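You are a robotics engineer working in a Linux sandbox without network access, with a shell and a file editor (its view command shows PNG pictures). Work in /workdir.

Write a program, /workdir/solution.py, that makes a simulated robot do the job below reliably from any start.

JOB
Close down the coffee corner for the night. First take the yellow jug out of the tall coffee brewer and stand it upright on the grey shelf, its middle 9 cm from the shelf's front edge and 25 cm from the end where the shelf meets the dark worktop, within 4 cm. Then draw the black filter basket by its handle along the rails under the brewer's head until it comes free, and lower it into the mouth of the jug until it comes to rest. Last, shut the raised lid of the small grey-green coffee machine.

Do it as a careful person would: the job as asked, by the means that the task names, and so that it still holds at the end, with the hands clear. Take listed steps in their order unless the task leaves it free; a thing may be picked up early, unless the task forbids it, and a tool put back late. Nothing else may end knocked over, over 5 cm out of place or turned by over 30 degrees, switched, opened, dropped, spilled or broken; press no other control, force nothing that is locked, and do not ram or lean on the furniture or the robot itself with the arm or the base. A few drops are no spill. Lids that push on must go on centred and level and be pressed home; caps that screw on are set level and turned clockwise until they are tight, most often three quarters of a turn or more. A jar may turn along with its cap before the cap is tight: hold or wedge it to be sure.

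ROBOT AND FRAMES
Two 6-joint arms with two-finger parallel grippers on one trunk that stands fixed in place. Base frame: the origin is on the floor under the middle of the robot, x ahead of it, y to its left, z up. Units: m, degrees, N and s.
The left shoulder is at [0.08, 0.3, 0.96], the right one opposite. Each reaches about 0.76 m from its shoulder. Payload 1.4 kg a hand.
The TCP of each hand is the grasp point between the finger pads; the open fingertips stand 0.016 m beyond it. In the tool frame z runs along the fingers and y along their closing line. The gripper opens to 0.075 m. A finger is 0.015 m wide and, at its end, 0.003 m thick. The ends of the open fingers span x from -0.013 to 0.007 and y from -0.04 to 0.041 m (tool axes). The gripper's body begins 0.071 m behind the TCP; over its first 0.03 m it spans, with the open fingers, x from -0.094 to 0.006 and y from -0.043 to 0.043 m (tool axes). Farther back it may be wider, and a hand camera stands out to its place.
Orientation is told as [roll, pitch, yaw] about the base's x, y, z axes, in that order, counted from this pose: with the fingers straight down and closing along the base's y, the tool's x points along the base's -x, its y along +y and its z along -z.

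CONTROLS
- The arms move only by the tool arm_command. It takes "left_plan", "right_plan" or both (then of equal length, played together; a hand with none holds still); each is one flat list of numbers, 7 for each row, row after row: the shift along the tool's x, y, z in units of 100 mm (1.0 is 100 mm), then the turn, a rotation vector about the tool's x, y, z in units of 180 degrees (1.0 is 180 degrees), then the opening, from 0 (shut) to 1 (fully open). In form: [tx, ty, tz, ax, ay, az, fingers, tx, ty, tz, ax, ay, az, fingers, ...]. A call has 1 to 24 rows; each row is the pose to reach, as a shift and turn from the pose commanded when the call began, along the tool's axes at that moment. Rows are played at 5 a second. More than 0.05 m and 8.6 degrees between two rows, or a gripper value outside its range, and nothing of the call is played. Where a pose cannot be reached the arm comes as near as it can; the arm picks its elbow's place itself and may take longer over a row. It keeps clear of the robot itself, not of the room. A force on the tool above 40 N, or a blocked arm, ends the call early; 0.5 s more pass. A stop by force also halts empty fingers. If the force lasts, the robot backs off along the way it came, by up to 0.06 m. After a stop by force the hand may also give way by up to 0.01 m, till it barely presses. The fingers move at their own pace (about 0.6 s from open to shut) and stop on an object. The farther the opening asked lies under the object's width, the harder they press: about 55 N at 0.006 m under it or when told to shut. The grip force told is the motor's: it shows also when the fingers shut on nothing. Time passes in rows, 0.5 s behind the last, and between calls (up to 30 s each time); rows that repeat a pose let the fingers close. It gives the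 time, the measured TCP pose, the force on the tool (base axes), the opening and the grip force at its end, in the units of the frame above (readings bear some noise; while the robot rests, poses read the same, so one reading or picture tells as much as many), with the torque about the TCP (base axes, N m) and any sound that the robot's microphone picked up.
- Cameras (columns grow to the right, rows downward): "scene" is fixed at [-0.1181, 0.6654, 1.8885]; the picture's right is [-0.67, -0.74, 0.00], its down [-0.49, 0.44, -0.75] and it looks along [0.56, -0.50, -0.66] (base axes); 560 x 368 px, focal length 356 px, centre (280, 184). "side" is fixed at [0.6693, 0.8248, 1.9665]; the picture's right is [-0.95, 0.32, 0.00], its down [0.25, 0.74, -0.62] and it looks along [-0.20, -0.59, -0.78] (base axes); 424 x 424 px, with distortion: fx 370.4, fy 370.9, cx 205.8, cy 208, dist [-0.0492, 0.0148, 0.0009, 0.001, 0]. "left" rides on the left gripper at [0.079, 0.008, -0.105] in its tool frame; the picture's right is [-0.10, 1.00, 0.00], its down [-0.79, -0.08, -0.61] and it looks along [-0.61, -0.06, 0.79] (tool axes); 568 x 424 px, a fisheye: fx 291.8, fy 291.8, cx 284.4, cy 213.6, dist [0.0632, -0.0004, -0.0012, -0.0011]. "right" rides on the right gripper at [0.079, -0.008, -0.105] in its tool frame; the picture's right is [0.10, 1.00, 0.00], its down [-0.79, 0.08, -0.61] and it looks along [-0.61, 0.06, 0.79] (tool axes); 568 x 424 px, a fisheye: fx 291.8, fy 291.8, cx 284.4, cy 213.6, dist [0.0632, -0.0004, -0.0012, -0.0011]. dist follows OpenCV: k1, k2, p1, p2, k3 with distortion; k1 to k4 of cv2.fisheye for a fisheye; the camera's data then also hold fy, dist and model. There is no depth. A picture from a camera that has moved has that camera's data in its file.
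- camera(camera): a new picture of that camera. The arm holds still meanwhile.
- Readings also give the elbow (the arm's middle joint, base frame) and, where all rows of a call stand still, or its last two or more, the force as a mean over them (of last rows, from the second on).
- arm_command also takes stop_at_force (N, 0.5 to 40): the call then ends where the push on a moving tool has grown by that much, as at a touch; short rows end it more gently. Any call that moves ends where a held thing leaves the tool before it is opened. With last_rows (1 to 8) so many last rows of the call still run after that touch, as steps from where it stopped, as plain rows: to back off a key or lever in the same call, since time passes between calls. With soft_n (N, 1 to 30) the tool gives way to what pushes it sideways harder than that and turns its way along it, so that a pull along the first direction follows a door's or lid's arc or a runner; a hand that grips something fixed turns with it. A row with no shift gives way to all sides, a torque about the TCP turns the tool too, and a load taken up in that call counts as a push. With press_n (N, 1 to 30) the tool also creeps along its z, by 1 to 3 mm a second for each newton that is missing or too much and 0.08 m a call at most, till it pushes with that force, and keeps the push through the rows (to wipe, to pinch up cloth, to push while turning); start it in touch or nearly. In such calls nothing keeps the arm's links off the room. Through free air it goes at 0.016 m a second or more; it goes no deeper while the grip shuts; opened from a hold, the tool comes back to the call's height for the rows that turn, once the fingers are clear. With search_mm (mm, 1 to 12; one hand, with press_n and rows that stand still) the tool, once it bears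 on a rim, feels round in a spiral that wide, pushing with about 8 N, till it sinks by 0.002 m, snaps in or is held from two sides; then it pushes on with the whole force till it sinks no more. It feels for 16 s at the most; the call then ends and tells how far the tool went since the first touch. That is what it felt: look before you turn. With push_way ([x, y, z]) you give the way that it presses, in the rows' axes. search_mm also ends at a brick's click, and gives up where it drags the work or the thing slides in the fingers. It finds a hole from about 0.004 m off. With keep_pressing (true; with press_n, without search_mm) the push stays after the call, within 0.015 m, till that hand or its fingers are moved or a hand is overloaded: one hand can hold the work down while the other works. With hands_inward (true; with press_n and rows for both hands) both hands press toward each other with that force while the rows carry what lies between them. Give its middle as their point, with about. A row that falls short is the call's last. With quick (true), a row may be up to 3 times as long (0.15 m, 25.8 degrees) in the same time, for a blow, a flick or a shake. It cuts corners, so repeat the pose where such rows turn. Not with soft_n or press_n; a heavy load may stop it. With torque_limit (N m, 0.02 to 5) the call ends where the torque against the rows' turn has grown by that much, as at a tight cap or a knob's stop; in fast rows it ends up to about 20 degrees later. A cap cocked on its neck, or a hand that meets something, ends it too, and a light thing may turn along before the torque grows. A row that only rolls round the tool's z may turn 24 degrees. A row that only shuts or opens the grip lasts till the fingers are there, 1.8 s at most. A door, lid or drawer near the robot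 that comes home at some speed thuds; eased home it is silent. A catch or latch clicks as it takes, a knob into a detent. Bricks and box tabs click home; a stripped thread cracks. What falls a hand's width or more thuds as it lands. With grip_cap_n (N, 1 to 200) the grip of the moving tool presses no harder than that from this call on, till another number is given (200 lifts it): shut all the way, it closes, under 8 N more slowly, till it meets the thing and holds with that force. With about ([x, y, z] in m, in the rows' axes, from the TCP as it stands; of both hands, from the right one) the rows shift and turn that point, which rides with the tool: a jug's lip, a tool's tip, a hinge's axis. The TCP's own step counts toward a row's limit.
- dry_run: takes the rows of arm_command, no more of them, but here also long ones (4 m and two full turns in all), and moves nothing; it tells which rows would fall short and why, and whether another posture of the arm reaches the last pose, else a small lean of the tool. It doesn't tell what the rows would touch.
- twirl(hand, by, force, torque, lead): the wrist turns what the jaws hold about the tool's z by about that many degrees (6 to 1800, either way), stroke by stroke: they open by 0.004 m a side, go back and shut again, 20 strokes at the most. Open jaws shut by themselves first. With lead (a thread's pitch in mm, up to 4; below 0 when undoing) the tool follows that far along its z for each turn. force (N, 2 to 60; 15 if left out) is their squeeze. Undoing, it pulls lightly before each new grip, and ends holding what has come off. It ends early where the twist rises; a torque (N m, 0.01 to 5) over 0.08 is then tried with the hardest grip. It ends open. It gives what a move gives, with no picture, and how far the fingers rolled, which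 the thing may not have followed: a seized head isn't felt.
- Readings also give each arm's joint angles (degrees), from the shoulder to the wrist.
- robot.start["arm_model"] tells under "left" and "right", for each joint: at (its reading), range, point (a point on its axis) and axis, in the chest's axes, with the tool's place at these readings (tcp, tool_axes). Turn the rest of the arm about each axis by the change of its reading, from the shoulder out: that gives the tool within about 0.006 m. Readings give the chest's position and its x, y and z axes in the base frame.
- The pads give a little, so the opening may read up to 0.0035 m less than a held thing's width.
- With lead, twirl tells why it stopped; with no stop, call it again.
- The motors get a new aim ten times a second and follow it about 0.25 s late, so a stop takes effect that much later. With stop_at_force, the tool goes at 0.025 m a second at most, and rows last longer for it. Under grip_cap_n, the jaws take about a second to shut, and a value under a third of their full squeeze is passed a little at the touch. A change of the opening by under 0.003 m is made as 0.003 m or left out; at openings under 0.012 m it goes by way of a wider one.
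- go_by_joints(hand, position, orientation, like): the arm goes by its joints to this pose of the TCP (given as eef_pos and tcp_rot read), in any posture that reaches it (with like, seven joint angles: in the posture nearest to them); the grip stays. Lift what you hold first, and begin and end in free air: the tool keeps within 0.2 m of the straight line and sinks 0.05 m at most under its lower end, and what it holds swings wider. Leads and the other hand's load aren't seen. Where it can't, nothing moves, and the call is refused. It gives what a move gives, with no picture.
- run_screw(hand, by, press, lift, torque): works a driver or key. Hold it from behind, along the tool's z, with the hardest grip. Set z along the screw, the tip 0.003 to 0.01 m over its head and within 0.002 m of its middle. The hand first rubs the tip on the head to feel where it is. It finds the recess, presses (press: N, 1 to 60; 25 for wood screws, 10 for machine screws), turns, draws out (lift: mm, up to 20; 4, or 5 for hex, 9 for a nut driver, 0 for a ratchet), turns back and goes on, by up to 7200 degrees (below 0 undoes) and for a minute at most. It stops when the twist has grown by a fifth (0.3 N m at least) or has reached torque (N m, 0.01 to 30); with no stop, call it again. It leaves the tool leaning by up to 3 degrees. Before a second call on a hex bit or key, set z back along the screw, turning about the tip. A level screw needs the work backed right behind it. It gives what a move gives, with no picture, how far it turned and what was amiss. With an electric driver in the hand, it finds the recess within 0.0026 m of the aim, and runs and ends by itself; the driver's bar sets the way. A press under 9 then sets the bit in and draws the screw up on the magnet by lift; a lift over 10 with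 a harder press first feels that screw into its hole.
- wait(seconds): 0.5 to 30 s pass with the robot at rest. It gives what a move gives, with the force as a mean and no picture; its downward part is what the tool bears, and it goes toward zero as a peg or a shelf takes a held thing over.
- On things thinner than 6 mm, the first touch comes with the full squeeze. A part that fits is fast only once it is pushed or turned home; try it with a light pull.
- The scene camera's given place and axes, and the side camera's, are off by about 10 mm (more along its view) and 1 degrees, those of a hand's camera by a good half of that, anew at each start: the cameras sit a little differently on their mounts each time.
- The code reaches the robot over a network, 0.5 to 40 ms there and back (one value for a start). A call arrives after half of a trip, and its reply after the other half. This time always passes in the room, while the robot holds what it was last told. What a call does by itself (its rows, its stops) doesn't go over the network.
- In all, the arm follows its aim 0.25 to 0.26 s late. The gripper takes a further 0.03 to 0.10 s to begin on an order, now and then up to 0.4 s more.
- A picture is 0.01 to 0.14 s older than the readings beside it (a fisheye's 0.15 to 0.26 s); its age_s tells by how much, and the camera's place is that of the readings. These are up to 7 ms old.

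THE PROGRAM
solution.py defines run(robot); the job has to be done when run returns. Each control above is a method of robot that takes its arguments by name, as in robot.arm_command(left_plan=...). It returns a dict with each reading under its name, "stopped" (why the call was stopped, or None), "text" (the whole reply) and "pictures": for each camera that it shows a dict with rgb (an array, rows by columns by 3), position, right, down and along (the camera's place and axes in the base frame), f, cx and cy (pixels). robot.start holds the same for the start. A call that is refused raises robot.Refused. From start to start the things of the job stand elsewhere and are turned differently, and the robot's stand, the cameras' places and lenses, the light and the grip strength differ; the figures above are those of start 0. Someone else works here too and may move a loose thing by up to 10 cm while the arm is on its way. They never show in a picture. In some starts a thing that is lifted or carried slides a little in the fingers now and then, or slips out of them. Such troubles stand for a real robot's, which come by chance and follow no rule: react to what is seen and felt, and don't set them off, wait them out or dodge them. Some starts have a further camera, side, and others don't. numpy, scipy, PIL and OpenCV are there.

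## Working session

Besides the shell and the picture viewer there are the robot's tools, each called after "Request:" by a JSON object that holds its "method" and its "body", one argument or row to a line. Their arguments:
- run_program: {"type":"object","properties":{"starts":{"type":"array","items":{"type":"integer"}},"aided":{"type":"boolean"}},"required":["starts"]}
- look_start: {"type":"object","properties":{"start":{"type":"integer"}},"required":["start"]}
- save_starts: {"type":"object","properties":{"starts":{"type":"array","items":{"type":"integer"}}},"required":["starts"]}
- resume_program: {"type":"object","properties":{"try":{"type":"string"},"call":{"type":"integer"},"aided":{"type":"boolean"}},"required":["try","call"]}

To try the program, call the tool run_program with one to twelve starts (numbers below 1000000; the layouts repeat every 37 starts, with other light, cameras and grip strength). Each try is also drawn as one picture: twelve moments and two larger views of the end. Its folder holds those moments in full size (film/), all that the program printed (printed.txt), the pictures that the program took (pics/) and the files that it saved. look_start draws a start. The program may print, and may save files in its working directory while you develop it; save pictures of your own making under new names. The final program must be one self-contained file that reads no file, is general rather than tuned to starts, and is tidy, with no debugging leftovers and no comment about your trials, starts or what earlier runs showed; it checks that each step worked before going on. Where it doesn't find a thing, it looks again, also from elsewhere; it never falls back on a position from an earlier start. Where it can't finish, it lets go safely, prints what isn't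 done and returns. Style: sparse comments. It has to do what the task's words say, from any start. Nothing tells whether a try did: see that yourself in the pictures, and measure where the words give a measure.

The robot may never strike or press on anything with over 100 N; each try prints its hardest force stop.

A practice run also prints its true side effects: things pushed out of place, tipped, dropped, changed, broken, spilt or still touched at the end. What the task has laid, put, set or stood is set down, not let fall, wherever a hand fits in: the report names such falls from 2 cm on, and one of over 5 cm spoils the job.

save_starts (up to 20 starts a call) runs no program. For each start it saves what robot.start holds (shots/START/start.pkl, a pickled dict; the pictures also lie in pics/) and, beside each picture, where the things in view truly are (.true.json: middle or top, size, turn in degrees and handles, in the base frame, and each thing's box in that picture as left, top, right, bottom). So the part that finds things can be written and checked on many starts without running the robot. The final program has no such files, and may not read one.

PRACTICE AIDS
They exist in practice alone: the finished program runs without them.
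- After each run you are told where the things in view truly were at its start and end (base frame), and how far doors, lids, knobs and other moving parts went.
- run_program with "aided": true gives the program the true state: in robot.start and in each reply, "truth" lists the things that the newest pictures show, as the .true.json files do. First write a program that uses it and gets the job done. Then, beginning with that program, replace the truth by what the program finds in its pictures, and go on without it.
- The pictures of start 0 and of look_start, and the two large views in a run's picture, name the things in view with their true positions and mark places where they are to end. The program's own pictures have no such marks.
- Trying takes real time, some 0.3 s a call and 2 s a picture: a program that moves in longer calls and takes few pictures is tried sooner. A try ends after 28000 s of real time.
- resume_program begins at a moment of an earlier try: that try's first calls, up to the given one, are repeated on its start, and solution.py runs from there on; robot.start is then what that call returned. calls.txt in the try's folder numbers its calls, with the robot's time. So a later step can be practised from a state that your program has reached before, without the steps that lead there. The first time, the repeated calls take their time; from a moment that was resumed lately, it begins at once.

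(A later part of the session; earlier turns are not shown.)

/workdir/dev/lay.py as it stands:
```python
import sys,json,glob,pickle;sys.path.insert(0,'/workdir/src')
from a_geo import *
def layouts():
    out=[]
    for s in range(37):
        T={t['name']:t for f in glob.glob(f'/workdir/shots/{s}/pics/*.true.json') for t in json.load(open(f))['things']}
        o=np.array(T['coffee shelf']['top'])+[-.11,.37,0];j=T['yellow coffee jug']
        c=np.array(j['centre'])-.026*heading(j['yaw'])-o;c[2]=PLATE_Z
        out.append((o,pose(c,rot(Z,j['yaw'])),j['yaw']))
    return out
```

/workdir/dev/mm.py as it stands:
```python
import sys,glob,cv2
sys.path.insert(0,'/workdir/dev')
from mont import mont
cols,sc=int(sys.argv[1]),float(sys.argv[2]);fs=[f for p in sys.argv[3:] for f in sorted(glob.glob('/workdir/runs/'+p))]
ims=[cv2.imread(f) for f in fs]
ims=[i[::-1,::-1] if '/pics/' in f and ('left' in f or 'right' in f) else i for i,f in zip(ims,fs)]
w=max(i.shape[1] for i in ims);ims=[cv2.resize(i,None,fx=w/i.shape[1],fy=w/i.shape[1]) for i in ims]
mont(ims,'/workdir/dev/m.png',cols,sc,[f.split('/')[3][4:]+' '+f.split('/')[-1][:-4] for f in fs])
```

Request:
{"method": "run_program", "body": {
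  "starts": [9,0,3,18,21,16],
  "aided": true
}}

```text
start 9: the program ran to its end; ended at 81 s after 24 calls; force stops 0; side effects: none; picture: runs/015_start9/film.png
truly, at the start (base frame, m): yellow coffee jug middle [0.562, -0.248, 1.023], turned 91.0 degrees; coffee shelf top [0.55, 0.2, 0.9], turned -90.0 degrees; mesh filter basket middle [0.524, -0.235, 1.273], turned -90.0 degrees; coffee pad machine lid middle [0.637, -0.018, 1.251], turned to 60.0 degrees (shut 0.0, open 95.0); filter coffee brewer cord middle [0.525, -0.353, 0.922]; filter coffee brewer plug middle [0.51, -0.375, 1.0], turned -180.0 degrees; steel airpot middle [0.684, 0.166, 1.052], turned -152.0 degrees; kitchen roll middle [0.765, 0.3, 1.027], turned -90.0 degrees; coffee pad machine brew button middle [0.516, -0.018, 1.1], slid to -0.0 (shut 0.0, open 0.004); coffee pad machine middle [0.647, -0.018, 1.035], turned -90.0 degrees
truly, at the end (base frame, m): yellow coffee jug middle [0.562, -0.248, 1.023], turned 91.0 degrees; coffee shelf top [0.55, 0.2, 0.9], turned -90.0 degrees; mesh filter basket middle [0.524, -0.235, 1.273], turned -90.0 degrees; coffee pad machine lid middle [0.594, -0.018, 1.193], turned to -0.0 degrees (shut 0.0, open 95.0); coffee pad machine brew button middle [0.516, -0.018, 1.1], slid to -0.0 (shut 0.0, open 0.004); coffee pad machine middle [0.647, -0.018, 1.035], turned -90.0 degrees; filter coffee brewer brew button middle [0.464, -0.297, 1.392], slid to -0.0 (shut 0.0, open 0.004); filter coffee brewer tank lid middle [0.594, -0.235, 1.453], turned to -0.0 degrees (shut 0.0, open 100.0); steel airpot lid middle [0.715, 0.163, 1.23], turned to -0.0 degrees (shut 0.0, open 105.0); steel airpot pump button middle [0.715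, 0.163, 1.288], slid to -0.0 (shut 0.0, open 0.032); pad machine water tank middle [0.742, -0.018, 1.038], turned -90.0 degrees; steel airpot middle [0.684, 0.166, 1.052], turned -152.0 degrees; filter coffee brewer plug middle [0.51, -0.375, 1.0], turned -180.0 degrees
truly, parts that move: coffee pad machine lid turns from 0 (shut) to 95 (open) degrees: 60 at the start, -0 to 60 on the way, -0 at the end; coffee pad machine brew button slides from 0 (shut) to 4 (open) mm: -0 at the start, -0 to -0 on the way, -0 at the end; filter coffee brewer brew button slides from 0 (shut) to 4 (open) mm: -0 at the start, -0 to -0 on the way, -0 at the end; filter coffee brewer tank lid turns from 0 (shut) to 100 (open) degrees: -0 at the start, -0 to -0 on the way, -0 at the end; steel airpot pump button slides from 0 (shut) to 32 (open) mm: -0 at the start, -0 to -0 on the way, -0 at the end; steel airpot lid turns from 0 (shut) to 105 (open) degrees: -0 at the start, -0 to -0 on the way, -0 at the end
F 6 False [ 3. -0.  9.] [15. -6.]
F 9 False [ 3. -0.  9.] [15. -6.]
F 12 False [ 2. -0.  9.] [15. -6.]
F 15 False [ 2. -1.  9.] [15. -6.]
F 18 False [ 3. -2.  9.] [15. -6.]
F 21 False [ 2. -2.  9.] [15. -6.]
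F 24 False [ 2. -1.  9.] [15. -6.]
F 27 False [ 2. -1.  9.] [15. -6.]
  SOUND 22 ['heard: click']
F 30 True [ 2. -1.  3.] [15. -6.]

start 0: the program ran to its end; ended at 49 s after 18 calls; force stops 0; side effects: none; picture: runs/015_start0/film.png
truly, at the start (base frame, m): yellow coffee jug middle [0.59, -0.145, 1.023], turned 88.0 degrees; coffee shelf top [0.55, 0.3, 0.9], turned -90.0 degrees; mesh filter basket middle [0.524, -0.135, 1.273], turned -90.0 degrees; coffee pad machine lid middle [0.637, 0.082, 1.251], turned to 60.0 degrees (shut 0.0, open 95.0); filter coffee brewer plug middle [0.51, -0.275, 1.0], turned -180.0 degrees; coffee pad machine brew button middle [0.516, 0.082, 1.1], slid to -0.0 (shut 0.0, open 0.004); steel airpot middle [0.684, 0.266, 1.052], turned -152.0 degrees; coffee pad machine middle [0.647, 0.082, 1.035], turned -90.0 degrees; kitchen roll middle [0.765, 0.4, 1.027], turned -90.0 degrees; pad machine water tank middle [0.742, 0.082, 1.038], turned -90.0 degrees
truly, at the end (base frame, m): yellow coffee jug middle [0.59, -0.145, 1.023], turned 88.0 degrees; coffee shelf top [0.55, 0.3, 0.9], turned -90.0 degrees; mesh filter basket middle [0.524, -0.135, 1.273], turned -90.0 degrees; coffee pad machine lid middle [0.594, 0.082, 1.193], turned to -0.0 degrees (shut 0.0, open 95.0); coffee pad machine brew button middle [0.516, 0.082, 1.1], slid to -0.0 (shut 0.0, open 0.004); coffee pad machine middle [0.647, 0.082, 1.035], turned -90.0 degrees; filter coffee brewer plug middle [0.51, -0.275, 1.0], turned -180.0 degrees; steel airpot lid middle [0.715, 0.263, 1.23], turned to -0.0 degrees (shut 0.0, open 105.0); steel airpot pump button middle [0.715, 0.263, 1.288], slid to -0.0 (shut 0.0, open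 0.032); filter coffee brewer brew button middle [0.464, -0.197, 1.392], slid to -0.0 (shut 0.0, open 0.004); filter coffee brewer tank lid middle [0.594, -0.135, 1.453], turned to -0.0 degrees (shut 0.0, open 100.0); filter coffee brewer cord middle [0.525, -0.253, 0.922]; steel airpot middle [0.684, 0.266, 1.052], turned -152.0 degrees; pad machine water tank middle [0.742, 0.082, 1.038], turned -90.0 degrees
truly, parts that move: coffee pad machine lid turns from 0 (shut) to 95 (open) degrees: 60 at the start, -0 to 60 on the way, -0 at the end; coffee pad machine brew button slides from 0 (shut) to 4 (open) mm: -0 at the start, -0 to -0 on the way, -0 at the end; steel airpot lid turns from 0 (shut) to 105 (open) degrees: -0 at the start, -0 to -0 on the way, -0 at the end; steel airpot pump button slides from 0 (shut) to 32 (open) mm: -0 at the start, -0 to -0 on the way, -0 at the end; filter coffee brewer brew button slides from 0 (shut) to 4 (open) mm: -0 at the start, -0 to -0 on the way, -0 at the end; filter coffee brewer tank lid turns from 0 (shut) to 100 (open) degrees: -0 at the start, -0 to -0 on the way, -0 at the end
F 6 False [ 2. -0.  7.] [-15.  -6.]
F 9 False [ 2. -0.  7.] [-15.  -6.]
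  SOUND 16 ['heard: click']
F 12 True [1. 1. 2.] [-15.  -6.]

start 3: the program ran to its end; ended at 74 s after 23 calls; force stops 0; side effects: none; picture: runs/015_start3/film.png
truly, at the start (base frame, m): yellow coffee jug middle [0.596, -0.323, 1.023], turned -76.0 degrees; coffee shelf top [0.55, 0.1, 0.9], turned -90.0 degrees; mesh filter basket middle [0.524, -0.335, 1.273], turned -90.0 degrees; coffee pad machine lid middle [0.637, -0.118, 1.251], turned to 60.0 degrees (shut 0.0, open 95.0); filter coffee brewer cord middle [0.525, -0.453, 0.922]; filter coffee brewer plug middle [0.51, -0.475, 1.0], turned -180.0 degrees; coffee pad machine brew button middle [0.516, -0.118, 1.1], slid to -0.0 (shut 0.0, open 0.004); coffee pad machine middle [0.647, -0.118, 1.035], turned -90.0 degrees; coffee drawers top drawer middle [0.461, 0.679, 0.766], slid to 0.0 (shut 0.0, open 0.39); kitchen roll middle [0.765, 0.2, 1.027], turned -90.0 degrees; steel airpot middle [0.684, 0.066, 1.052], turned -152.0 degrees
truly, at the end (base frame, m): yellow coffee jug middle [0.596, -0.323, 1.023], turned -76.0 degrees; coffee shelf top [0.55, 0.1, 0.9], turned -90.0 degrees; mesh filter basket middle [0.524, -0.335, 1.273], turned -90.0 degrees; coffee pad machine lid middle [0.594, -0.118, 1.193], turned to -0.0 degrees (shut 0.0, open 95.0); coffee pad machine brew button middle [0.516, -0.118, 1.1], slid to -0.0 (shut 0.0, open 0.004); coffee pad machine middle [0.647, -0.118, 1.035], turned -90.0 degrees; filter coffee brewer brew button middle [0.464, -0.397, 1.392], slid to -0.0 (shut 0.0, open 0.004); steel airpot lid middle [0.715, 0.063, 1.23], turned to -0.0 degrees (shut 0.0, open 105.0); filter coffee brewer tank lid middle [0.594, -0.335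, 1.453], turned to -0.0 degrees (shut 0.0, open 100.0); steel airpot pump button middle [0.715, 0.063, 1.288], slid to -0.0 (shut 0.0, open 0.032); pad machine water tank middle [0.742, -0.118, 1.038], turned -90.0 degrees; steel airpot middle [0.684, 0.066, 1.052], turned -152.0 degrees; filter coffee brewer plug middle [0.51, -0.475, 1.0], turned -180.0 degrees
truly, parts that move: coffee pad machine lid turns from 0 (shut) to 95 (open) degrees: 60 at the start, -0 to 60 on the way, -0 at the end; coffee pad machine brew button slides from 0 (shut) to 4 (open) mm: -0 at the start, -0 to -0 on the way, -0 at the end; coffee drawers top drawer slides from 0 (shut) to 390 (open) mm: 0 at the start, 0 to 0 on the way, 0 at the end; filter coffee brewer brew button slides from 0 (shut) to 4 (open) mm: -0 at the start, -0 to -0 on the way, -0 at the end; filter coffee brewer tank lid turns from 0 (shut) to 100 (open) degrees: -0 at the start, -0 to -0 on the way, -0 at the end; steel airpot pump button slides from 0 (shut) to 32 (open) mm: -0 at the start, -0 to -0 on the way, -0 at the end; steel airpot lid turns from 0 (shut) to 105 (open) degrees: -0 at the start, -0 to -0 on the way, -0 at the end
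F 6 False [1. 1. 8.] [ 0. -6.]
F 9 False [1. 0. 8.] [ 0. -6.]
F 12 False [1. 0. 8.] [ 0. -6.]
F 15 False [ 0. -1.  8.] [ 0. -6.]
F 18 False [ 1. -1.  8.] [ 0. -6.]
F 21 False [ 1. -1.  8.] [ 0. -6.]
F 24 False [-0. -1.  8.] [ 0. -6.]
  SOUND 21 ['heard: click']
F 27 True [ 0. -1.  3.] [ 0. -6.]

start 18: the program ran to its end; ended at 44 s after 17 calls; force stops 0; side effects: none; picture: runs/015_start18/film.png
truly, at the start (base frame, m): yellow coffee jug middle [0.599, -0.176, 1.023], turned 59.0 degrees; coffee shelf top [0.55, 0.25, 0.9], turned -90.0 degrees; mesh filter basket middle [0.524, -0.185, 1.273], turned -90.0 degrees; coffee pad machine lid middle [0.637, 0.032, 1.251], turned to 60.0 degrees (shut 0.0, open 95.0); filter coffee brewer plug middle [0.51, -0.325, 1.0], turned -180.0 degrees; steel airpot middle [0.684, 0.216, 1.052], turned -152.0 degrees; coffee pad machine brew button middle [0.516, 0.032, 1.1], slid to -0.0 (shut 0.0, open 0.004); coffee pad machine middle [0.647, 0.032, 1.035], turned -90.0 degrees; kitchen roll middle [0.765, 0.35, 1.027], turned -90.0 degrees
truly, at the end (base frame, m): yellow coffee jug middle [0.599, -0.176, 1.023], turned 59.0 degrees; coffee shelf top [0.55, 0.25, 0.9], turned -90.0 degrees; mesh filter basket middle [0.524, -0.185, 1.273], turned -90.0 degrees; coffee pad machine lid middle [0.594, 0.032, 1.193], turned to -0.0 degrees (shut 0.0, open 95.0); coffee pad machine brew button middle [0.516, 0.032, 1.1], slid to -0.0 (shut 0.0, open 0.004); coffee pad machine middle [0.647, 0.032, 1.035], turned -90.0 degrees; filter coffee brewer plug middle [0.51, -0.325, 1.0], turned -180.0 degrees; steel airpot lid middle [0.715, 0.213, 1.23], turned to -0.0 degrees (shut 0.0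, open 105.0); filter coffee brewer brew button middle [0.464, -0.247, 1.392], slid to -0.0 (shut 0.0, open 0.004); steel airpot pump button middle [0.715, 0.213, 1.288], slid to -0.0 (shut 0.0, open 0.032); filter coffee brewer tank lid middle [0.594, -0.185, 1.453], turned to -0.0 degrees (shut 0.0, open 100.0); filter coffee brewer cord middle [0.525, -0.303, 0.922]; pad machine water tank middle [0.742, 0.032, 1.038], turned -90.0 degrees; steel airpot middle [0.684, 0.216, 1.052], turned -152.0 degrees
truly, parts that move: coffee pad machine lid turns from 0 (shut) to 95 (open) degrees: 60 at the start, -0 to 60 on the way, -0 at the end; coffee pad machine brew button slides from 0 (shut) to 4 (open) mm: -0 at the start, -0 to -0 on the way, -0 at the end; steel airpot lid turns from 0 (shut) to 105 (open) degrees: -0 at the start, -0 to -0 on the way, -0 at the end; filter coffee brewer brew button slides from 0 (shut) to 4 (open) mm: -0 at the start, -0 to -0 on the way, -0 at the end; filter coffee brewer tank lid turns from 0 (shut) to 100 (open) degrees: -0 at the start, -0 to -0 on the way, -0 at the end; steel airpot pump button slides from 0 (shut) to 32 (open) mm: -0 at the start, -0 to -0 on the way, -0 at the end
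F 6 False [ 2. -0.  7.] [-15.  -6.]
  SOUND 15 ['heard: click']
F 9 True [2. 0. 4.] [-15.  -6.]

start 21: the program ran to its end; ended at 49 s after 18 calls; force stops 0; side effects: none; picture: runs/015_start21/film.png
truly, at the start (base frame, m): yellow coffee jug middle [0.525, -0.259, 1.023], turned -96.0 degrees; coffee shelf top [0.5, 0.15, 0.9], turned -90.0 degrees; mesh filter basket middle [0.474, -0.285, 1.273], turned -90.0 degrees; coffee pad machine lid middle [0.587, -0.068, 1.251], turned to 60.0 degrees (shut 0.0, open 95.0); filter coffee brewer cord middle [0.475, -0.403, 0.922]; filter coffee brewer plug middle [0.46, -0.425, 1.0], turned -180.0 degrees; coffee pad machine brew button middle [0.466, -0.068, 1.1], slid to -0.0 (shut 0.0, open 0.004); coffee pad machine middle [0.597, -0.068, 1.035], turned -90.0 degrees; steel airpot middle [0.634, 0.116, 1.052], turned -152.0 degrees; kitchen roll middle [0.715, 0.25, 1.027], turned -90.0 degrees
truly, at the end (base frame, m): yellow coffee jug middle [0.525, -0.259, 1.023], turned -96.0 degrees; coffee shelf top [0.5, 0.15, 0.9], turned -90.0 degrees; mesh filter basket middle [0.474, -0.285, 1.273], turned -90.0 degrees; coffee pad machine lid middle [0.544, -0.068, 1.193], turned to -0.0 degrees (shut 0.0, open 95.0); coffee pad machine brew button middle [0.466, -0.068, 1.1], slid to -0.0 (shut 0.0, open 0.004); coffee pad machine middle [0.597, -0.068, 1.035], turned -90.0 degrees; filter coffee brewer brew button middle [0.414, -0.347, 1.392], slid to -0.0 (shut 0.0, open 0.004); steel airpot lid middle [0.665, 0.113, 1.23], turned to -0.0 degrees (shut 0.0, open 105.0); filter coffee brewer tank lid middle [0.544, -0.285, 1.453], turned to -0.0 degrees (shut 0.0, open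 100.0); steel airpot pump button middle [0.665, 0.113, 1.288], slid to -0.0 (shut 0.0, open 0.032); pad machine water tank middle [0.692, -0.068, 1.038], turned -90.0 degrees; steel airpot middle [0.634, 0.116, 1.052], turned -152.0 degrees; filter coffee brewer plug middle [0.46, -0.425, 1.0], turned -180.0 degrees; kitchen roll middle [0.715, 0.25, 1.027], turned -90.0 degrees
truly, parts that move: coffee pad machine lid turns from 0 (shut) to 95 (open) degrees: 60 at the start, -0 to 60 on the way, -0 at the end; coffee pad machine brew button slides from 0 (shut) to 4 (open) mm: -0 at the start, -0 to -0 on the way, -0 at the end; steel airpot lid turns from 0 (shut) to 105 (open) degrees: -0 at the start, -0 to -0 on the way, -0 at the end; steel airpot pump button slides from 0 (shut) to 32 (open) mm: -0 at the start, -0 to -0 on the way, -0 at the end; filter coffee brewer brew button slides from 0 (shut) to 4 (open) mm: -0 at the start, -0 to -0 on the way, -0 at the end; filter coffee brewer tank lid turns from 0 (shut) to 100 (open) degrees: -0 at the start, -0 to -0 on the way, -0 at the end
F 6 False [1. 1. 7.] [ 0. -6.]
F 9 False [1. 1. 7.] [ 0. -6.]
  SOUND 16 ['heard: click']
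F 12 True [1. 0. 2.] [ 0. -6.]

start 16: the program ran to its end; ended at 64 s after 21 calls; force stops 0; side effects: none; picture: runs/015_start16/film.png
truly, at the start (base frame, m): yellow coffee jug middle [0.556, -0.286, 1.023], turned 176.0 degrees; coffee shelf top [0.55, 0.15, 0.9], turned -90.0 degrees; mesh filter basket middle [0.524, -0.285, 1.273], turned -90.0 degrees; coffee pad machine lid middle [0.637, -0.068, 1.251], turned to 60.0 degrees (shut 0.0, open 95.0); filter coffee brewer cord middle [0.525, -0.403, 0.922]; filter coffee brewer plug middle [0.51, -0.425, 1.0], turned -180.0 degrees; steel airpot middle [0.684, 0.116, 1.052], turned -152.0 degrees; kitchen roll middle [0.765, 0.25, 1.027], turned -90.0 degrees; coffee pad machine middle [0.647, -0.068, 1.035], turned -90.0 degrees
truly, at the end (base frame, m): yellow coffee jug middle [0.556, -0.286, 1.023], turned 176.0 degrees; coffee shelf top [0.55, 0.15, 0.9], turned -90.0 degrees; mesh filter basket middle [0.524, -0.285, 1.273], turned -90.0 degrees; coffee pad machine lid middle [0.594, -0.068, 1.193], turned to -0.0 degrees (shut 0.0, open 95.0); coffee pad machine brew button middle [0.516, -0.068, 1.1], slid to -0.0 (shut 0.0, open 0.004); coffee pad machine middle [0.647, -0.068, 1.035], turned -90.0 degrees; filter coffee brewer brew button middle [0.464, -0.347, 1.392], slid to -0.0 (shut 0.0, open 0.004); filter coffee brewer tank lid middle [0.594, -0.285, 1.453], turned to -0.0 degrees (shut 0.0, open 100.0); steel airpot lid middle [0.715, 0.113, 1.23], turned to -0.0 degrees (shut 0.0, open 105.0); steel airpot pump button middle [0.715, 0.113, 1.288], slid to -0.0 (shut 0.0, open 0.032); pad machine water tank middle [0.742, -0.068, 1.038], turned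 -90.0 degrees; steel airpot middle [0.684, 0.116, 1.052], turned -152.0 degrees; filter coffee brewer plug middle [0.51, -0.425, 1.0], turned -180.0 degrees
truly, parts that move: coffee pad machine lid turns from 0 (shut) to 95 (open) degrees: 60 at the start, -0 to 60 on the way, -0 at the end; coffee pad machine brew button slides from 0 (shut) to 4 (open) mm: -0 at the start, -0 to -0 on the way, -0 at the end; filter coffee brewer brew button slides from 0 (shut) to 4 (open) mm: -0 at the start, -0 to -0 on the way, -0 at the end; filter coffee brewer tank lid turns from 0 (shut) to 100 (open) degrees: -0 at the start, -0 to -0 on the way, -0 at the end; steel airpot pump button slides from 0 (shut) to 32 (open) mm: -0 at the start, -0 to -0 on the way, -0 at the end; steel airpot lid turns from 0 (shut) to 105 (open) degrees: -0 at the start, -0 to -0 on the way, -0 at the end
F 6 False [2. 1. 8.] [15. -6.]
F 9 False [2. 0. 8.] [15. -6.]
F 12 False [ 3. -1.  8.] [15. -6.]
F 15 False [ 2. -0.  8.] [15. -6.]
F 18 False [ 2. -0.  8.] [15. -6.]
  SOUND 19 ['heard: click']
F 21 True [ 1. -0.  2.] [15. -6.]
```

```bash
cd /workdir; cat runs/013_start9/printed.txt | tail -32 | cut -c1-330; tail -12 runs/015_start9/log.txt | cut -c1-250; tail -5 runs/015_start9/calls.txt | cut -c1-250; cat runs/012_start9/printed.txt | tail -22 | cut -c1-300
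```

```text
63 err [-3.7  1.2  2.3] 0.7 right p [ 0.083 -0.601  0.441] az,dip [ 10.4 -20.3] lag [-3.7  1.2  2.3] F [-4.5  -2.7  -3.78] tq [0.04, -0.04, 0.03] open 0.0134 0.1
64 align right 0.6 shift [-5.3 -8.4 -6.6] turn [-2.6  0.1  1.1]
65 err [-3.8 -1.   5.2] 0.5 right p [ 0.162 -0.589  0.444] az,dip [ 10.  -18.5] lag [-3.8 -1.   5.2] F [-7.4  -4.37 -6.5 ] tq [-0.01, -0.06, -0.03] open 0.0134 0.2
66 err [ 3.7 -0.3  3.6] 0.8 right p [ 0.098 -0.588  0.316] az,dip [9.6 2.4] lag [ 3.7 -0.3  3.6] F [5.6  3.37 4.56] tq [-0.06, 0.1, 0.09] open 0.0136 0.4
F 13 low [ 0.107 -0.573  0.228] [ 8.4 13.4] 58.01312657135955
67  right p [ 0.099 -0.587  0.315] az,dip [9.7 1.2] lag [ 3.9 -0.6 12.4] F [ 0.13 -0.69 -1.21] tq [0.03, -0.07, -0.02] open 0.0134 0.1
2.4 [0.647, -0.018, 1.035]
F 16 low [ 0.106 -0.573  0.207] [ 8.1 15.9] 58.01924267533931
69  right p [ 0.099 -0.587  0.315] az,dip [9.7 1.3] lag [ 3.6 -0.7 14.5] F [ 0.42 -0.52 -0.72] tq [-0.03, -0.06, -0.05] open 0.0134 0.0
2.4 [0.647, -0.018, 1.035]
F 19 low [ 0.106 -0.573  0.187] [ 7.7 18.4] 58.025358779319106
71  right p [ 0.1   -0.587  0.315] az,dip [9.3 1.2] lag [ 3.8 -0.6 16.5] F [ 0.31 -0.01 -1.14] tq [-0.03, -0.03, -0.09] open 0.0134 0.0
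2.3 [0.647, -0.018, 1.035]
F 22 low [ 0.104 -0.574  0.166] [ 7.2 20.9] 58.031474883298884
73  right p [ 0.1   -0.587  0.315] az,dip [9.5 1. ] lag [ 3.6 -0.5 18.7] F [2.05 1.16 1.06] tq [0.01, -0.07, 0.02] open 0.0136 0.0
2.3 [0.647, -0.018, 1.035]
F 26 low [ 0.101 -0.576  0.14 ] [ 6.4 24.2] 58.03962968860527
  SOUND 75 ['heard: click']
75  right p [ 0.1   -0.587  0.31 ] az,dip [9.3 1.8] lag [ 3.3 -0.8 16.1] F [ 0.08  0.18 -1.2 ] tq [0.05, -0.11, -0.08] open 0.0134 0.1
-0.0 [0.648, -0.018, 1.035]
F 30 low [ 0.097 -0.58   0.113] [ 5.5 27.5] 58.047784493911664
77  right p [ 0.1   -0.584  0.31 ] az,dip [10.   1.7] lag [ 3.   1.8 18.9] F [-0.1   0.62 -0.53] tq [-0.01, -0.13, -0.06] open 0.0134 0.0
-0.0 [0.648, -0.018, 1.035]
F 34 low [ 0.092 -0.583  0.088] [ 4.4 30.7] 58.055939299218025
  STOP 79 stopped in row 14 (right hand): the arm was blocked (hand on something outside); the commanded pose is now the measured one | 
the right arm was stopped (stopped in row 14 (right hand): the arm was blocked (hand on something outside); the commanded pose is now the measured one)
79  right p [ 0.104 -0.58   0.311] az,dip [ 8.9 -3.3] lag [0. 0. 0.] F [-4.4 -4.4 -1.6] tq [0.01, -0.01, 0.01] open 0.0134 0.1
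-0.0 [0.648, -0.018, 1.035]
81 err [  7.1   5.  -11.5] 3.8 right p [ 0.003 -0.6    0.326] az,dip [10.2  6.4] lag [  7.1   5.  -11.5] F [3.89 2.81 3.27] tq [0.05, -0.05, 0.04] open 0.0134 0.0
82 align right 0.57 shift [ -5.1 -11.6  -6.7] turn [-2.1  0.2  1.1]
F 6 False [ 3. -0.  9.] [15. -6.]
F 9 False [ 3. -0.  9.] [15. -6.]
F 12 False [ 2. -0.  9.] [15. -6.]
F 15 False [ 2. -1.  9.] [15. -6.]
F 18 False [ 3. -2.  9.] [15. -6.]
F 21 False [ 2. -2.  9.] [15. -6.]
F 24 False [ 2. -1.  9.] [15. -6.]
F 27 False [ 2. -1.  9.] [15. -6.]
  SOUND 22 ['heard: click']
F 30 True [ 2. -1.  3.] [15. -6.]
23 err [3.1 1.2 3.1] 0.6 right p [-0.022 -0.61   0.341] az,dip [15.1 -6.4] lag [3.1 1.2 3.1] F [3.19 2.   2.2 ] tq [0.06, -0.04, 0.04] open 0.0142 0.0
24 align right 0.58 shift [ -4.4 -11.   -6.4] turn [-2.3 -0.1  0.8]
20 67.9 s arm_command
21 73.0 s arm_command
22 78.2 s arm_command
23 81.2 s arm_command
24 81.2 s camera
left_mean force: [-0.84, 0.03, -1.22]
left_ft_torque: [0.04, 0.03, -0.02]
left_opening: 0.0382
left_grasp_force: 0.1
left_joint angles: [-23.3, -15.2, 0.0, 83.1, 72.3, 93.5, 2.9]
left_elbow: [0.015, 0.2811, 1.2151]
right_eef_pos: [0.5409, -0.0145, 1.2247]
right_tcp_rot: [132.0, -72.5, -121.6]
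right_force: [-0.9, -2.0, -0.3]
right_mean force: [-1.83, -0.77, 14.47]
right_ft_torque: [0.08, -0.18, 0.01]
right_opening: 0.0134
right_grasp_force: 0.1
right_joint angles: [38.5, 12.1, 0.0, 92.0, -27.4, 118.8, 6.7]
right_elbow: [0.1191, -0.2532, 1.218]
right joints allow a turn about the tool's z of: [110.0, -120.0]
chest position: [0.0004, 0.0, 0.9599]
chest axes: [[1.0, 0.0001, 0.0], [-0.0001, 1.0, 0.0], [0.0, 0.0, 1.0]]
heard: click
stops so far: 1
stopped in row 16 (right hand): the arm was blocked (hand on something outside); the commanded pose is now the measured one
72  right p [ 0.1   -0.584  0.318] az,dip [ 10.6 -11. ] lag [ 0.6 -2.2 44.7] F [-3.04 -1.96 -2.27] tq [0.05, -0.07, -0.03] open 0.0134 0.1
```

```bash
cd /workdir; ls runs/010_start9/*.jpg | xargs -n1 basename | tr '\n' ' '; grep -n "" runs/010_start9/printed.txt | sed -n 30,100p | cut -c1-210
```

```text
v003_al_left.jpg v003_lk_left.jpg v007_al_right.jpg v007_lk_right.jpg v010_al_right.jpg v010_jug.jpg v010_lk_right.jpg v012_al_right.jpg v012_jug.jpg v012_lk_right.jpg v015_al_left.jpg v015_jug.jpg v015_lk_left.jpg v022_jug.jpg v022_lk_left.jpg v029_jug.jpg v029_lk_left.jpg v034_al_left.jpg v034_jug.jpg v034_lk_left.jpg v037_al_right.jpg v037_lk_right.jpg v043_lk_right.jpg v045_lk_right.jpg v047_lk_right.jpg v050_al_right.jpg v050_lk_right.jpg v051_lk_left.jpg v056_lk_left.jpg v059_lk_left.jpg v062_lk_left.jpg v064_al_right.jpg v064_lk_right.jpg v068_lk_right.jpg v080_lk_right.jpg v086_lk_right.jpg v088_al_right.jpg v088_lk_right.jpg 30:20 trim left p [ 0.122 -0.736  0.153] az,dip [-7.3  0.1] lag [-2.4  1.1  9.4] F [-2.2   2.27  0.48] tq [0.0, -0.02, 0.05] open 0.038 0.1
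31:21 grip 0.000 left p [ 0.123 -0.736  0.151] az,dip [-7.3  0.1] lag [-2.3  0.3  7.7] F [-3.79  4.81  0.58] tq [0.05, 0.1, 0.02] open 0.0156 50.8
32:-- feel_jug t 40.7
33:22   fit 0.84 [ 0.123 -0.842  0.029] yaw 93.9 tilt 1.0 toward -32 truth [ 0.122 -0.844  0.028] yaw 91.0 tilt 0
34:23 err [  0.3   0.7 -11.3] 1.9 left p [ 0.122 -0.737  0.156] az,dip [-7.7  0.8] lag [  1.2   1.1 -42.9] F [-1.56  1.86 -4.93] tq [0.11, -0.1, 0.07] open 0.0156 51.0
35:24 trim left p [ 0.122 -0.738  0.158] az,dip [-8.5  0.6] lag [  1.8   0.1 -52.2] F [ 4.42 -5.93 -3.29] tq [0.16, -0.08, 0.04] open 0.0156 50.6
36:25 trim left p [ 0.121 -0.738  0.163] az,dip [-8.6 -0.2] lag [  2.   -0.3 -56.4] F [  7.65 -10.05  -2.67] tq [0.34, 0.08, 0.03] open 0.0156 50.8
37:28 err [-1.8  1.  -1.5] 1.4 left p [ 0.091 -0.156  0.135] az,dip [-9.7  0.4] lag [ -3.5   1.4 -18.2] F [ 0.82  1.15 -0.1 ] tq [0.33, 0.0, -0.05] open 0.0151 51.3
38:-- feel_jug t 59.8
39:29   fit 0.68 [ 0.085 -0.262  0.012] yaw 92.6 tilt 2.5 toward 1 truth [ 0.081 -0.26   0.015] yaw 91.0 tilt 2
40:-- set_down t 59.8
41:30 err [-1.3  0.8 -2.3] 1.8 left p [ 0.091 -0.156  0.121] az,dip [-10.2  -0.4] lag [ -3.2   0.9 -18.4] F [-0.3 -0.1 -0.2] tq [0.25, 0.07, 0.03] open 0.0151 50.8
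42:31 err [-1.4  0.3 -3.7] 0.9 left p [ 0.091 -0.157  0.12 ] az,dip [-10.7  -1.2] lag [-1.4  0.3 -3.7] F [-0.45 -0.61  0.69] tq [0.01, -0.06, 0.0] open 0.0151 51.1
43:-- let_go t 63.4
44:32 grip 0.038 left p [ 0.091 -0.157  0.12 ] az,dip [-10.7  -1.1] lag [-1.3  0.2 -3.7] F [-0.3  -0.48 -0.27] tq [0.01, 0.08, 0.02] open 0.0382 0.0
45:33 err [ 2.   0.2 -3.2] 0.4 left p [ 0.014 -0.142  0.115] az,dip [-10.4  -0.9] lag [ 2.   0.2 -3.2] F [ 4.19  1.59 -0.85] tq [0.0, 0.06, 0.03] open 0.0382 0.1
46:34 align left 0.62 shift [-16.9  -0.8   0.7] turn [-0.4 -0.6 -1.7]
47:-- refit_jug t 67.2
48:34   fit 0.42 [ 0.08  -0.254 -0.001] yaw 88.1 tilt 0.0 toward 122 truth [ 0.081 -0.262  0.   ] yaw 90.0 tilt 0
49:-- move_basket t 67.2
50:PLAN basket right bar az,dip [0. 5.] roll 0.0 G [-0.122  0.    -0.002] -> [ 0.08  -0.254  0.202] yaw 50.0 tilt 0.0 toward 0
51:-- take t 67.2
52:-- park t 67.2
53:35 err [-0.8  0.  -1.4] 0.4 left p [-0.143 -0.146  0.249] az,dip [26.2 50. ] lag [-0.8  0.  -1.4] F [-2.17  0.56 -4.05] tq [0.04, -0.04, -0.05] open 0.0382 0.0
54:36 err [-0.5 -0.1 -0.3] 0.4 right p [-0.048 -0.805  0.404] az,dip [-0.   5.2] lag [-0.5 -0.1 -0.3] F [-0.18 -1.86 -1.15] tq [0.0, 0.06, -0.01] open 0.048 0.0
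55:37 align right 0.72 shift [ -6.6 -10.2  -7. ] turn [-1.4  0.9  0.9]
56:38 err [ 0.1  0.1 -2. ] 0.4 right p [-0.048 -0.805  0.402] az,dip [-0.3  5.1] lag [ 0.1  0.1 -2. ] F [-0.68 -0.08 -2.75] tq [-0.07, 0.06, -0.04] open 0.048 0.0
57:39 err [-2.2  0.4 -5.1] 0.7 right p [ 0.005 -0.805  0.394] az,dip [-0.3  5.6] lag [-2.2  0.4 -5.1] F [-2.45  0.75 -4.19] tq [0.02, 0.06, 0.0] open 0.048 0.0
58:40 trim right p [ 0.007 -0.805  0.401] az,dip [0.2 4.8] lag [-2.3  0.2 -2.7] F [-3.    0.57 -4.69] tq [0.01, 0.04, -0.06] open 0.048 0.1
59:41 trim right p [ 0.007 -0.805  0.402] az,dip [0.2 4.6] lag [-1.9  0.2  0.4] F [1.24 0.54 3.66] tq [-0.05, 0.07, -0.03] open 0.048 0.1
60:42 grip 0.000 right p [ 0.008 -0.804  0.401] az,dip [0.2 4.6] lag [-1.   0.9 -1. ] F [-1.08 -0.74  0.83] tq [0.05, -0.17, 0.02] open 0.0216 50.7
61:44 err [ 0.4 -0.1 -4.5] 1.5 right p [-0.136 -0.804  0.396] az,dip [0.3 5.8] lag [ 1.6  1.1 -8.6] F [ 1.89 -0.33  1.12] tq [0.03, 0.08, 0.06] open 0.0216 50.7
62:46 err [-1.3 -1.2 -9.2] 3.0 right p [-0.138 -0.805  0.352] az,dip [0.1 6.9] lag [ -0.3  -0.1 -13.6] F [-0.33  1.35  1.66] tq [-0.08, 0.23, 0.04] open 0.0216 51.2
63:49 err [ -0.3   2.3 -29.7] 4.5 right p [ 0.002 -0.344  0.246] az,dip [50.2  9. ] lag [  0.5   3.7 -41. ] F [2.05 3.8  0.84] tq [-0.17, 0.13, 0.01] open 0.0216 50.8
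64:50 align right 0.78 shift [ -3.8 -10.9 -11.4] turn [-2.3 -0.   1.3]
65:52 err [  1.    0.7 -21.8] 3.4 right p [ 0.003 -0.346  0.258] az,dip [50.2  7.8] lag [  2.    2.1 -33. ] F [-3.21 -4.71 -0.39] tq [-0.05, -0.01, 0.03] open 0.0216 51.1
66:53 trim right p [ 0.004 -0.345  0.274] az,dip [50.1  5.5] lag [  4.1   3.3 -38.4] F [0.76 1.29 0.57] tq [-0.11, 0.06, 0.02] open 0.0216 50.9
67:54 trim right p [ 0.002 -0.347  0.281] az,dip [50.2  4.7] lag [  4.6   3.3 -37.3] F [3.89 4.43 0.61] tq [-0.19, 0.13, 0.04] open 0.0216 51.2
68:55 err [ 1.9 -0.5 -5.1] 1.1 right p [ 0.004 -0.347  0.205] az,dip [49.7  5.4] lag [  2.2  -0.1 -16.4] F [3.12 5.08 1.55] tq [-0.1, 0.12, -0.03] open 0.0215 50.7
69:-- set_down t 107.4
70:57 err [ 3.1  0.7 11.7] 1.9 right p [ 0.005 -0.346  0.201] az,dip [49.7  2.8] lag [3.2 0.9 0.4] F [4.3 6.6 2.8] tq [-0.06, 0.13, -0.07] open 0.0215 51.1
71:58 err [ 2.3  1.3 10.7] 2.0 right p [ 0.004 -0.345  0.2  ] az,dip [49.9  2.6] lag [ 2.3  1.3 10.7] F [1.13 2.07 1.85] tq [-0.01, 0.02, -0.06] open 0.0215 50.6
72:-- let_go t 110.6
73:60 grip 0.048 right p [ 0.005 -0.345  0.201] az,dip [49.8  2.5] lag [ 2.7  1.1 11. ] F [-0.12 -0.18 -0.07] tq [-0.01, 0.01, -0.01] open 0.0475 0.1
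74:61 err [ 3.4  0.4 -7.4] 0.8 right p [-0.027 -0.387  0.196] az,dip [49.7  3.4] lag [ 3.4  0.4 -7.4] F [4.99 5.75 1.25] tq [-0.1, 0.11, 0.01] open 0.0475 0.0
75:-- shut_lid t 114.5
76:63 err [-3.6  0.5  2.5] 0.5 right p [ 0.083 -0.601  0.441] az,dip [ 10.3 -20.3] lag [-3.6  0.5  2.5] F [-4.81 -3.73 -4.3 ] tq [0.02, -0.02, 0.04] open 0.0134 0.1
77:64 align right 0.6 shift [-4.9 -8.1 -6.7] turn [-2.6  0.   1. ]
78:65 err [-3.5 -1.   4.9] 1.0 right p [ 0.162 -0.589  0.444] az,dip [  9.8 -19. ] lag [-3.5 -1.   4.9] F [-8.53 -4.74 -7.42] tq [0.02, -0.03, -0.07] open 0.0134 0.0
79:66 trim right p [ 0.164 -0.589  0.443] az,dip [ 10.1 -18.4] lag [-5.6 -1.5  9.2] F [-6.94 -3.19 -4.08] tq [0.01, -0.03, -0.04] open 0.0134 0.1
80:67 trim right p [ 0.164 -0.588  0.443] az,dip [ 10.  -18.6] lag [-6.7 -1.3 13.7] F [2.55 2.83 4.83] tq [-0.07, 0.06, -0.06] open 0.0134 0.0
81:69 err [-4.6  0.1 17.8] 3.6 right p [ 0.161 -0.588  0.442] az,dip [ 10.4 -17.3] lag [-4.6  0.1 17.8] F [5.18 4.28 5.89] tq [-0.01, -0.03, -0.05] open 0.0134 0.2
82:70 err [-2.7  1.  18.7] 4.0 right p [ 0.15  -0.587  0.435] az,dip [ 10.7 -13.7] lag [-2.7  1.  18.7] F [4.26 3.46 4.49] tq [0.03, -0.06, 0.0] open 0.0134 0.0
83:71 err [-4.   0.4 16.5] 2.8 right p [ 0.137 -0.588  0.424] az,dip [10.6 -8.5] lag [-4.   0.4 16.5] F [-2.15 -1.54 -1.22] tq [0.0, -0.12, 0.03] open 0.0134 0.1
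84:72 err [-2.   0.  17.9] 3.5 right p [ 0.128 -0.588  0.415] az,dip [10.8 -5.3] lag [-2.   0.  17.9] F [3.62 1.99 4.23] tq [0.02, -0.08, -0.01] open 0.0134 0.1
85:73 err [-0.2 -1.7  4.2] 0.7 right p [ 0.12 -0.59  0.39] az,dip [10.3  1.3] lag [-0.2 -1.7  4.2] F [-2.61 -2.5  -3.19] tq [0.02, -0.07, -0.01] open 0.0134 0.0
86:74 err [ 4.7  0.8 -3.9] 0.3 right p [ 0.117 -0.587  0.371] az,dip [10.3  4. ] lag [ 4.7  0.8 -3.9] F [3.53 1.86 1.94] tq [0.03, -0.04, 0.0] open 0.0134 0.0
87:75 err [ 1.4 -2.6  2.9] 0.8 right p [ 0.106 -0.591  0.365] az,dip [10.1  7.3] lag [ 1.4 -2.6  2.9] F [1.49 0.38 0.65] tq [0.05, -0.05, -0.03] open 0.0134 0.1
88:76 err [-0.  -3.4  6.9] 1.3 right p [ 0.099 -0.591  0.356] az,dip [10.  10.8] lag [-0.  -3.4  6.9] F [-0.69 -1.48 -0.47] tq [0.04, -0.08, 0.03] open 0.0134 0.1
89:77 err [ 2.1 -0.1  1.1] 0.4 right p [ 0.097 -0.588  0.337] az,dip [ 9.8 13.6] lag [ 2.1 -0.1  1.1] F [2.69 1.32 2.76] tq [0.03, -0.06, 0.03] open 0.0134 0.0
90:78 err [-0.7 -1.5  4. ] 0.8 right p [ 0.091 -0.589  0.327] az,dip [ 9.7 17.3] lag [-0.7 -1.5  4. ] F [-7.57 -6.4  -9.05] tq [0.01, -0.08, 0.01] open 0.0134 0.0
91:79 err [ 2.4  1.2 10.3] 2.2 right p [ 0.092 -0.587  0.319] az,dip [10.2 17.9] lag [ 2.4  1.2 10.3] F [4.97 4.1  6.14] tq [-0.1, 0.0, 0.03] open 0.0134 0.0
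92:81 err [ 3.2  2.  19.5] 3.9 right p [ 0.093 -0.586  0.319] az,dip [10.4 16.4] lag [ 3.2  2.  19.5] F [5.95 4.78 8.25] tq [-0.03, -0.01, 0.04] open 0.0134 0.1
93:82 err [ 3.1  2.7 29. ] 5.4 right p [ 0.093 -0.585  0.318] az,dip [10.7 15. ] lag [ 3.1  2.7 29. ] F [4.75 3.46 7.64] tq [-0.05, -0.03, 0.05] open 0.0134 0.0
94:83 err [ 3.1  2.  38.3] 7.2 right p [ 0.093 -0.586  0.317] az,dip [10.9 13.4] lag [ 3.1  2.  38.3] F [3.68 3.11 7.56] tq [-0.02, 0.01, 0.0] open 0.0134 0.1
95:84 err [ 5.2  2.9 52.1] 9.9 right p [ 0.095 -0.585  0.316] az,dip [11.3 11.1] lag [ 5.2  2.9 52.1] F [4.4  3.41 8.43] tq [-0.04, -0.08, 0.04] open 0.0134 0.0
96:85 err [ 5.6  3.5 66. ] 12.3 right p [ 0.096 -0.584  0.315] az,dip [11.6  8.9] lag [ 5.6  3.5 66. ] F [2.99 2.71 8.82] tq [-0.09, -0.1, -0.03] open 0.0134 0.0
97:87 err [ 3.6  2.1 -4.7] 0.6 right p [ 0.001 -0.602  0.359] az,dip [10.1 20.4] lag [ 3.6  2.1 -4.7] F [-0.15 -1.64 -4.14] tq [0.03, -0.05, 0.02] open 0.0134 0.0
98:88 align right 0.57 shift [ -6.1 -10.1  -6.5] turn [-1.7  0.4  1.1]
99:-- park t 152.9
100:89 err [-0.2 -0.3  1.3] 0.4 right p [-0.162 -1.01   0.251] az,dip [-35.   49.6] lag [-0.2 -0.3  1.3] F [ 0.63  1.46 -1.34] tq [-0.04, 0.0, -0.03] open 0.0134 0.0
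```

```bash
cd /workdir; python dev/mm.py 3 0.55 '010_start9/v037_lk*.jpg' '010_start9/v043_lk*.jpg' '010_start9/v047_lk*.jpg' '010_start9/v050_lk*.jpg' '010_start9/v051_lk*.jpg' '010_start9/v062_lk*.jpg'; cat dev/st2.py; cat dev/mont.py
```

```text
from lay import *
from d_plan import *
import time
np.set_printoptions(precision=3,suppress=True)
def fake(name,o):
    h=Hand.__new__(Hand);h.name=name;h.origin=o;h.side=1 if name=='left' else -1;h.base=np.array([.06,.3*h.side,.96])-o;h.shift=np.zeros(3);h.turn=np.eye(3);h.load=None;h.opening=h.grip=.075
    h.reading=tool(h.base+.27*heading(35*h.side)+.17*Z,35*h.side,55);return h
LG,RG,BG=list(loop_grips(True)),list(rim_grips())+list(loop_grips(False)),basket_grips()
GOAL=np.array([.09,-.25,0]);TT=np.array([.09,BREWER_Y+.01,PLATE_Z])
def desc(p,J):
    c,h,g,fr=p;T=J@g.way[-1];return f"{h.name} {'rim' if len(g.way)==3 else 'loop'} az {bearing(T[:3,2]):.0f} dip {-np.degrees(np.arcsin(T[2,2])):.0f} -> yaw {bearing(fr[-1][:3,0]):.0f} c {c:.1f}"
if __name__=='__main__':
  print(len(LG),len(RG))
  LL=layouts();rng=np.random.default_rng(1)
  while len(LL)<37+60:
    yaw=round(rng.uniform(-180,180));J=pose((rng.uniform(.06,.155),BREWER_Y+rng.uniform(-.06,.06),.028),rot(Z,yaw))
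    if clearance(placed(J[None],jug_load(np.eye(4)).balls),to_furniture)[0]>.002: LL.append((LL[rng.integers(37)][0],J,yaw))
  for s,(o,J,yaw) in enumerate(LL):
    if len(sys.argv)>1 and str(s) not in sys.argv: continue
    P=Planner([fake('left',o),fake('right',o)]);P.jug=J;t=time.time();print(s,o[:2]-[.44,.67],J[:2,3]-[0,BREWER_Y],yaw,end=': ')
    for it in range(5):
        up=P.jug[:3,3]+.015*Z
        p=P.best_carry('jug',P.usable_grips('jug',LG,.012,5),jug_load,strung(up,(-.04,up[1]*.3+.7*(BREWER_Y+.03),.06),(-.04,-.5,.06),GOAL+.04*Z,GOAL+.01*Z))
        if p[1]: print('CARRY',desc(p,P.jug),end=' ');break
        up=P.jug[:3,3]+.006*Z;OUT=np.array([.045,BREWER_Y+.005,.034]);REST=np.array([.07,BREWER_Y+.005,.034])
        p=P.best_carry('jug',P.usable_grips('jug',LG+RG,.004,20),jug_load,np.r_[strung(up,OUT,step=.02),[OUT]*9,[REST]*2],lambda y:.1*np.maximum(abs(wrap(y-150))-15,0))
        if not p[1]: print('NONE',end=' ');break
        print(desc(p,P.jug),end=' | ');P.jug=shifted(p[3][-1],-.006*Z)
    print(round(time.time()-t,1))
import sys,cv2,numpy as np
def mont(files,out,cols=3,scale=1.0,labels=None):
    ims=[cv2.imread(f) if isinstance(f,str) else f for f in files]
    h=max(i.shape[0] for i in ims);w=max(i.shape[1] for i in ims)
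    rows=(len(ims)+cols-1)//cols
    M=np.zeros((rows*h,cols*w,3),np.uint8)
    for k,i in enumerate(ims):
        i=i.copy()
        if labels: cv2.putText(i,str(labels[k]),(5,18),cv2.FONT_HERSHEY_SIMPLEX,0.6,(0,255,0),2)
        M[k//cols*h:k//cols*h+i.shape[0],k%cols*w:k%cols*w+i.shape[1]]=i
    if scale!=1: M=cv2.resize(M,None,fx=scale,fy=scale,interpolation=cv2.INTER_AREA if scale<1 else cv2.INTER_CUBIC)
    cv2.imwrite(out,M)
if __name__=='__main__':
    mont(sys.argv[4:],sys.argv[1],int(sys.argv[2]),float(sys.argv[3]),[f.split('/')[-1][:-4] if 'shots' not in f else f.split('/')[1] for f in sys.argv[4:]])
```

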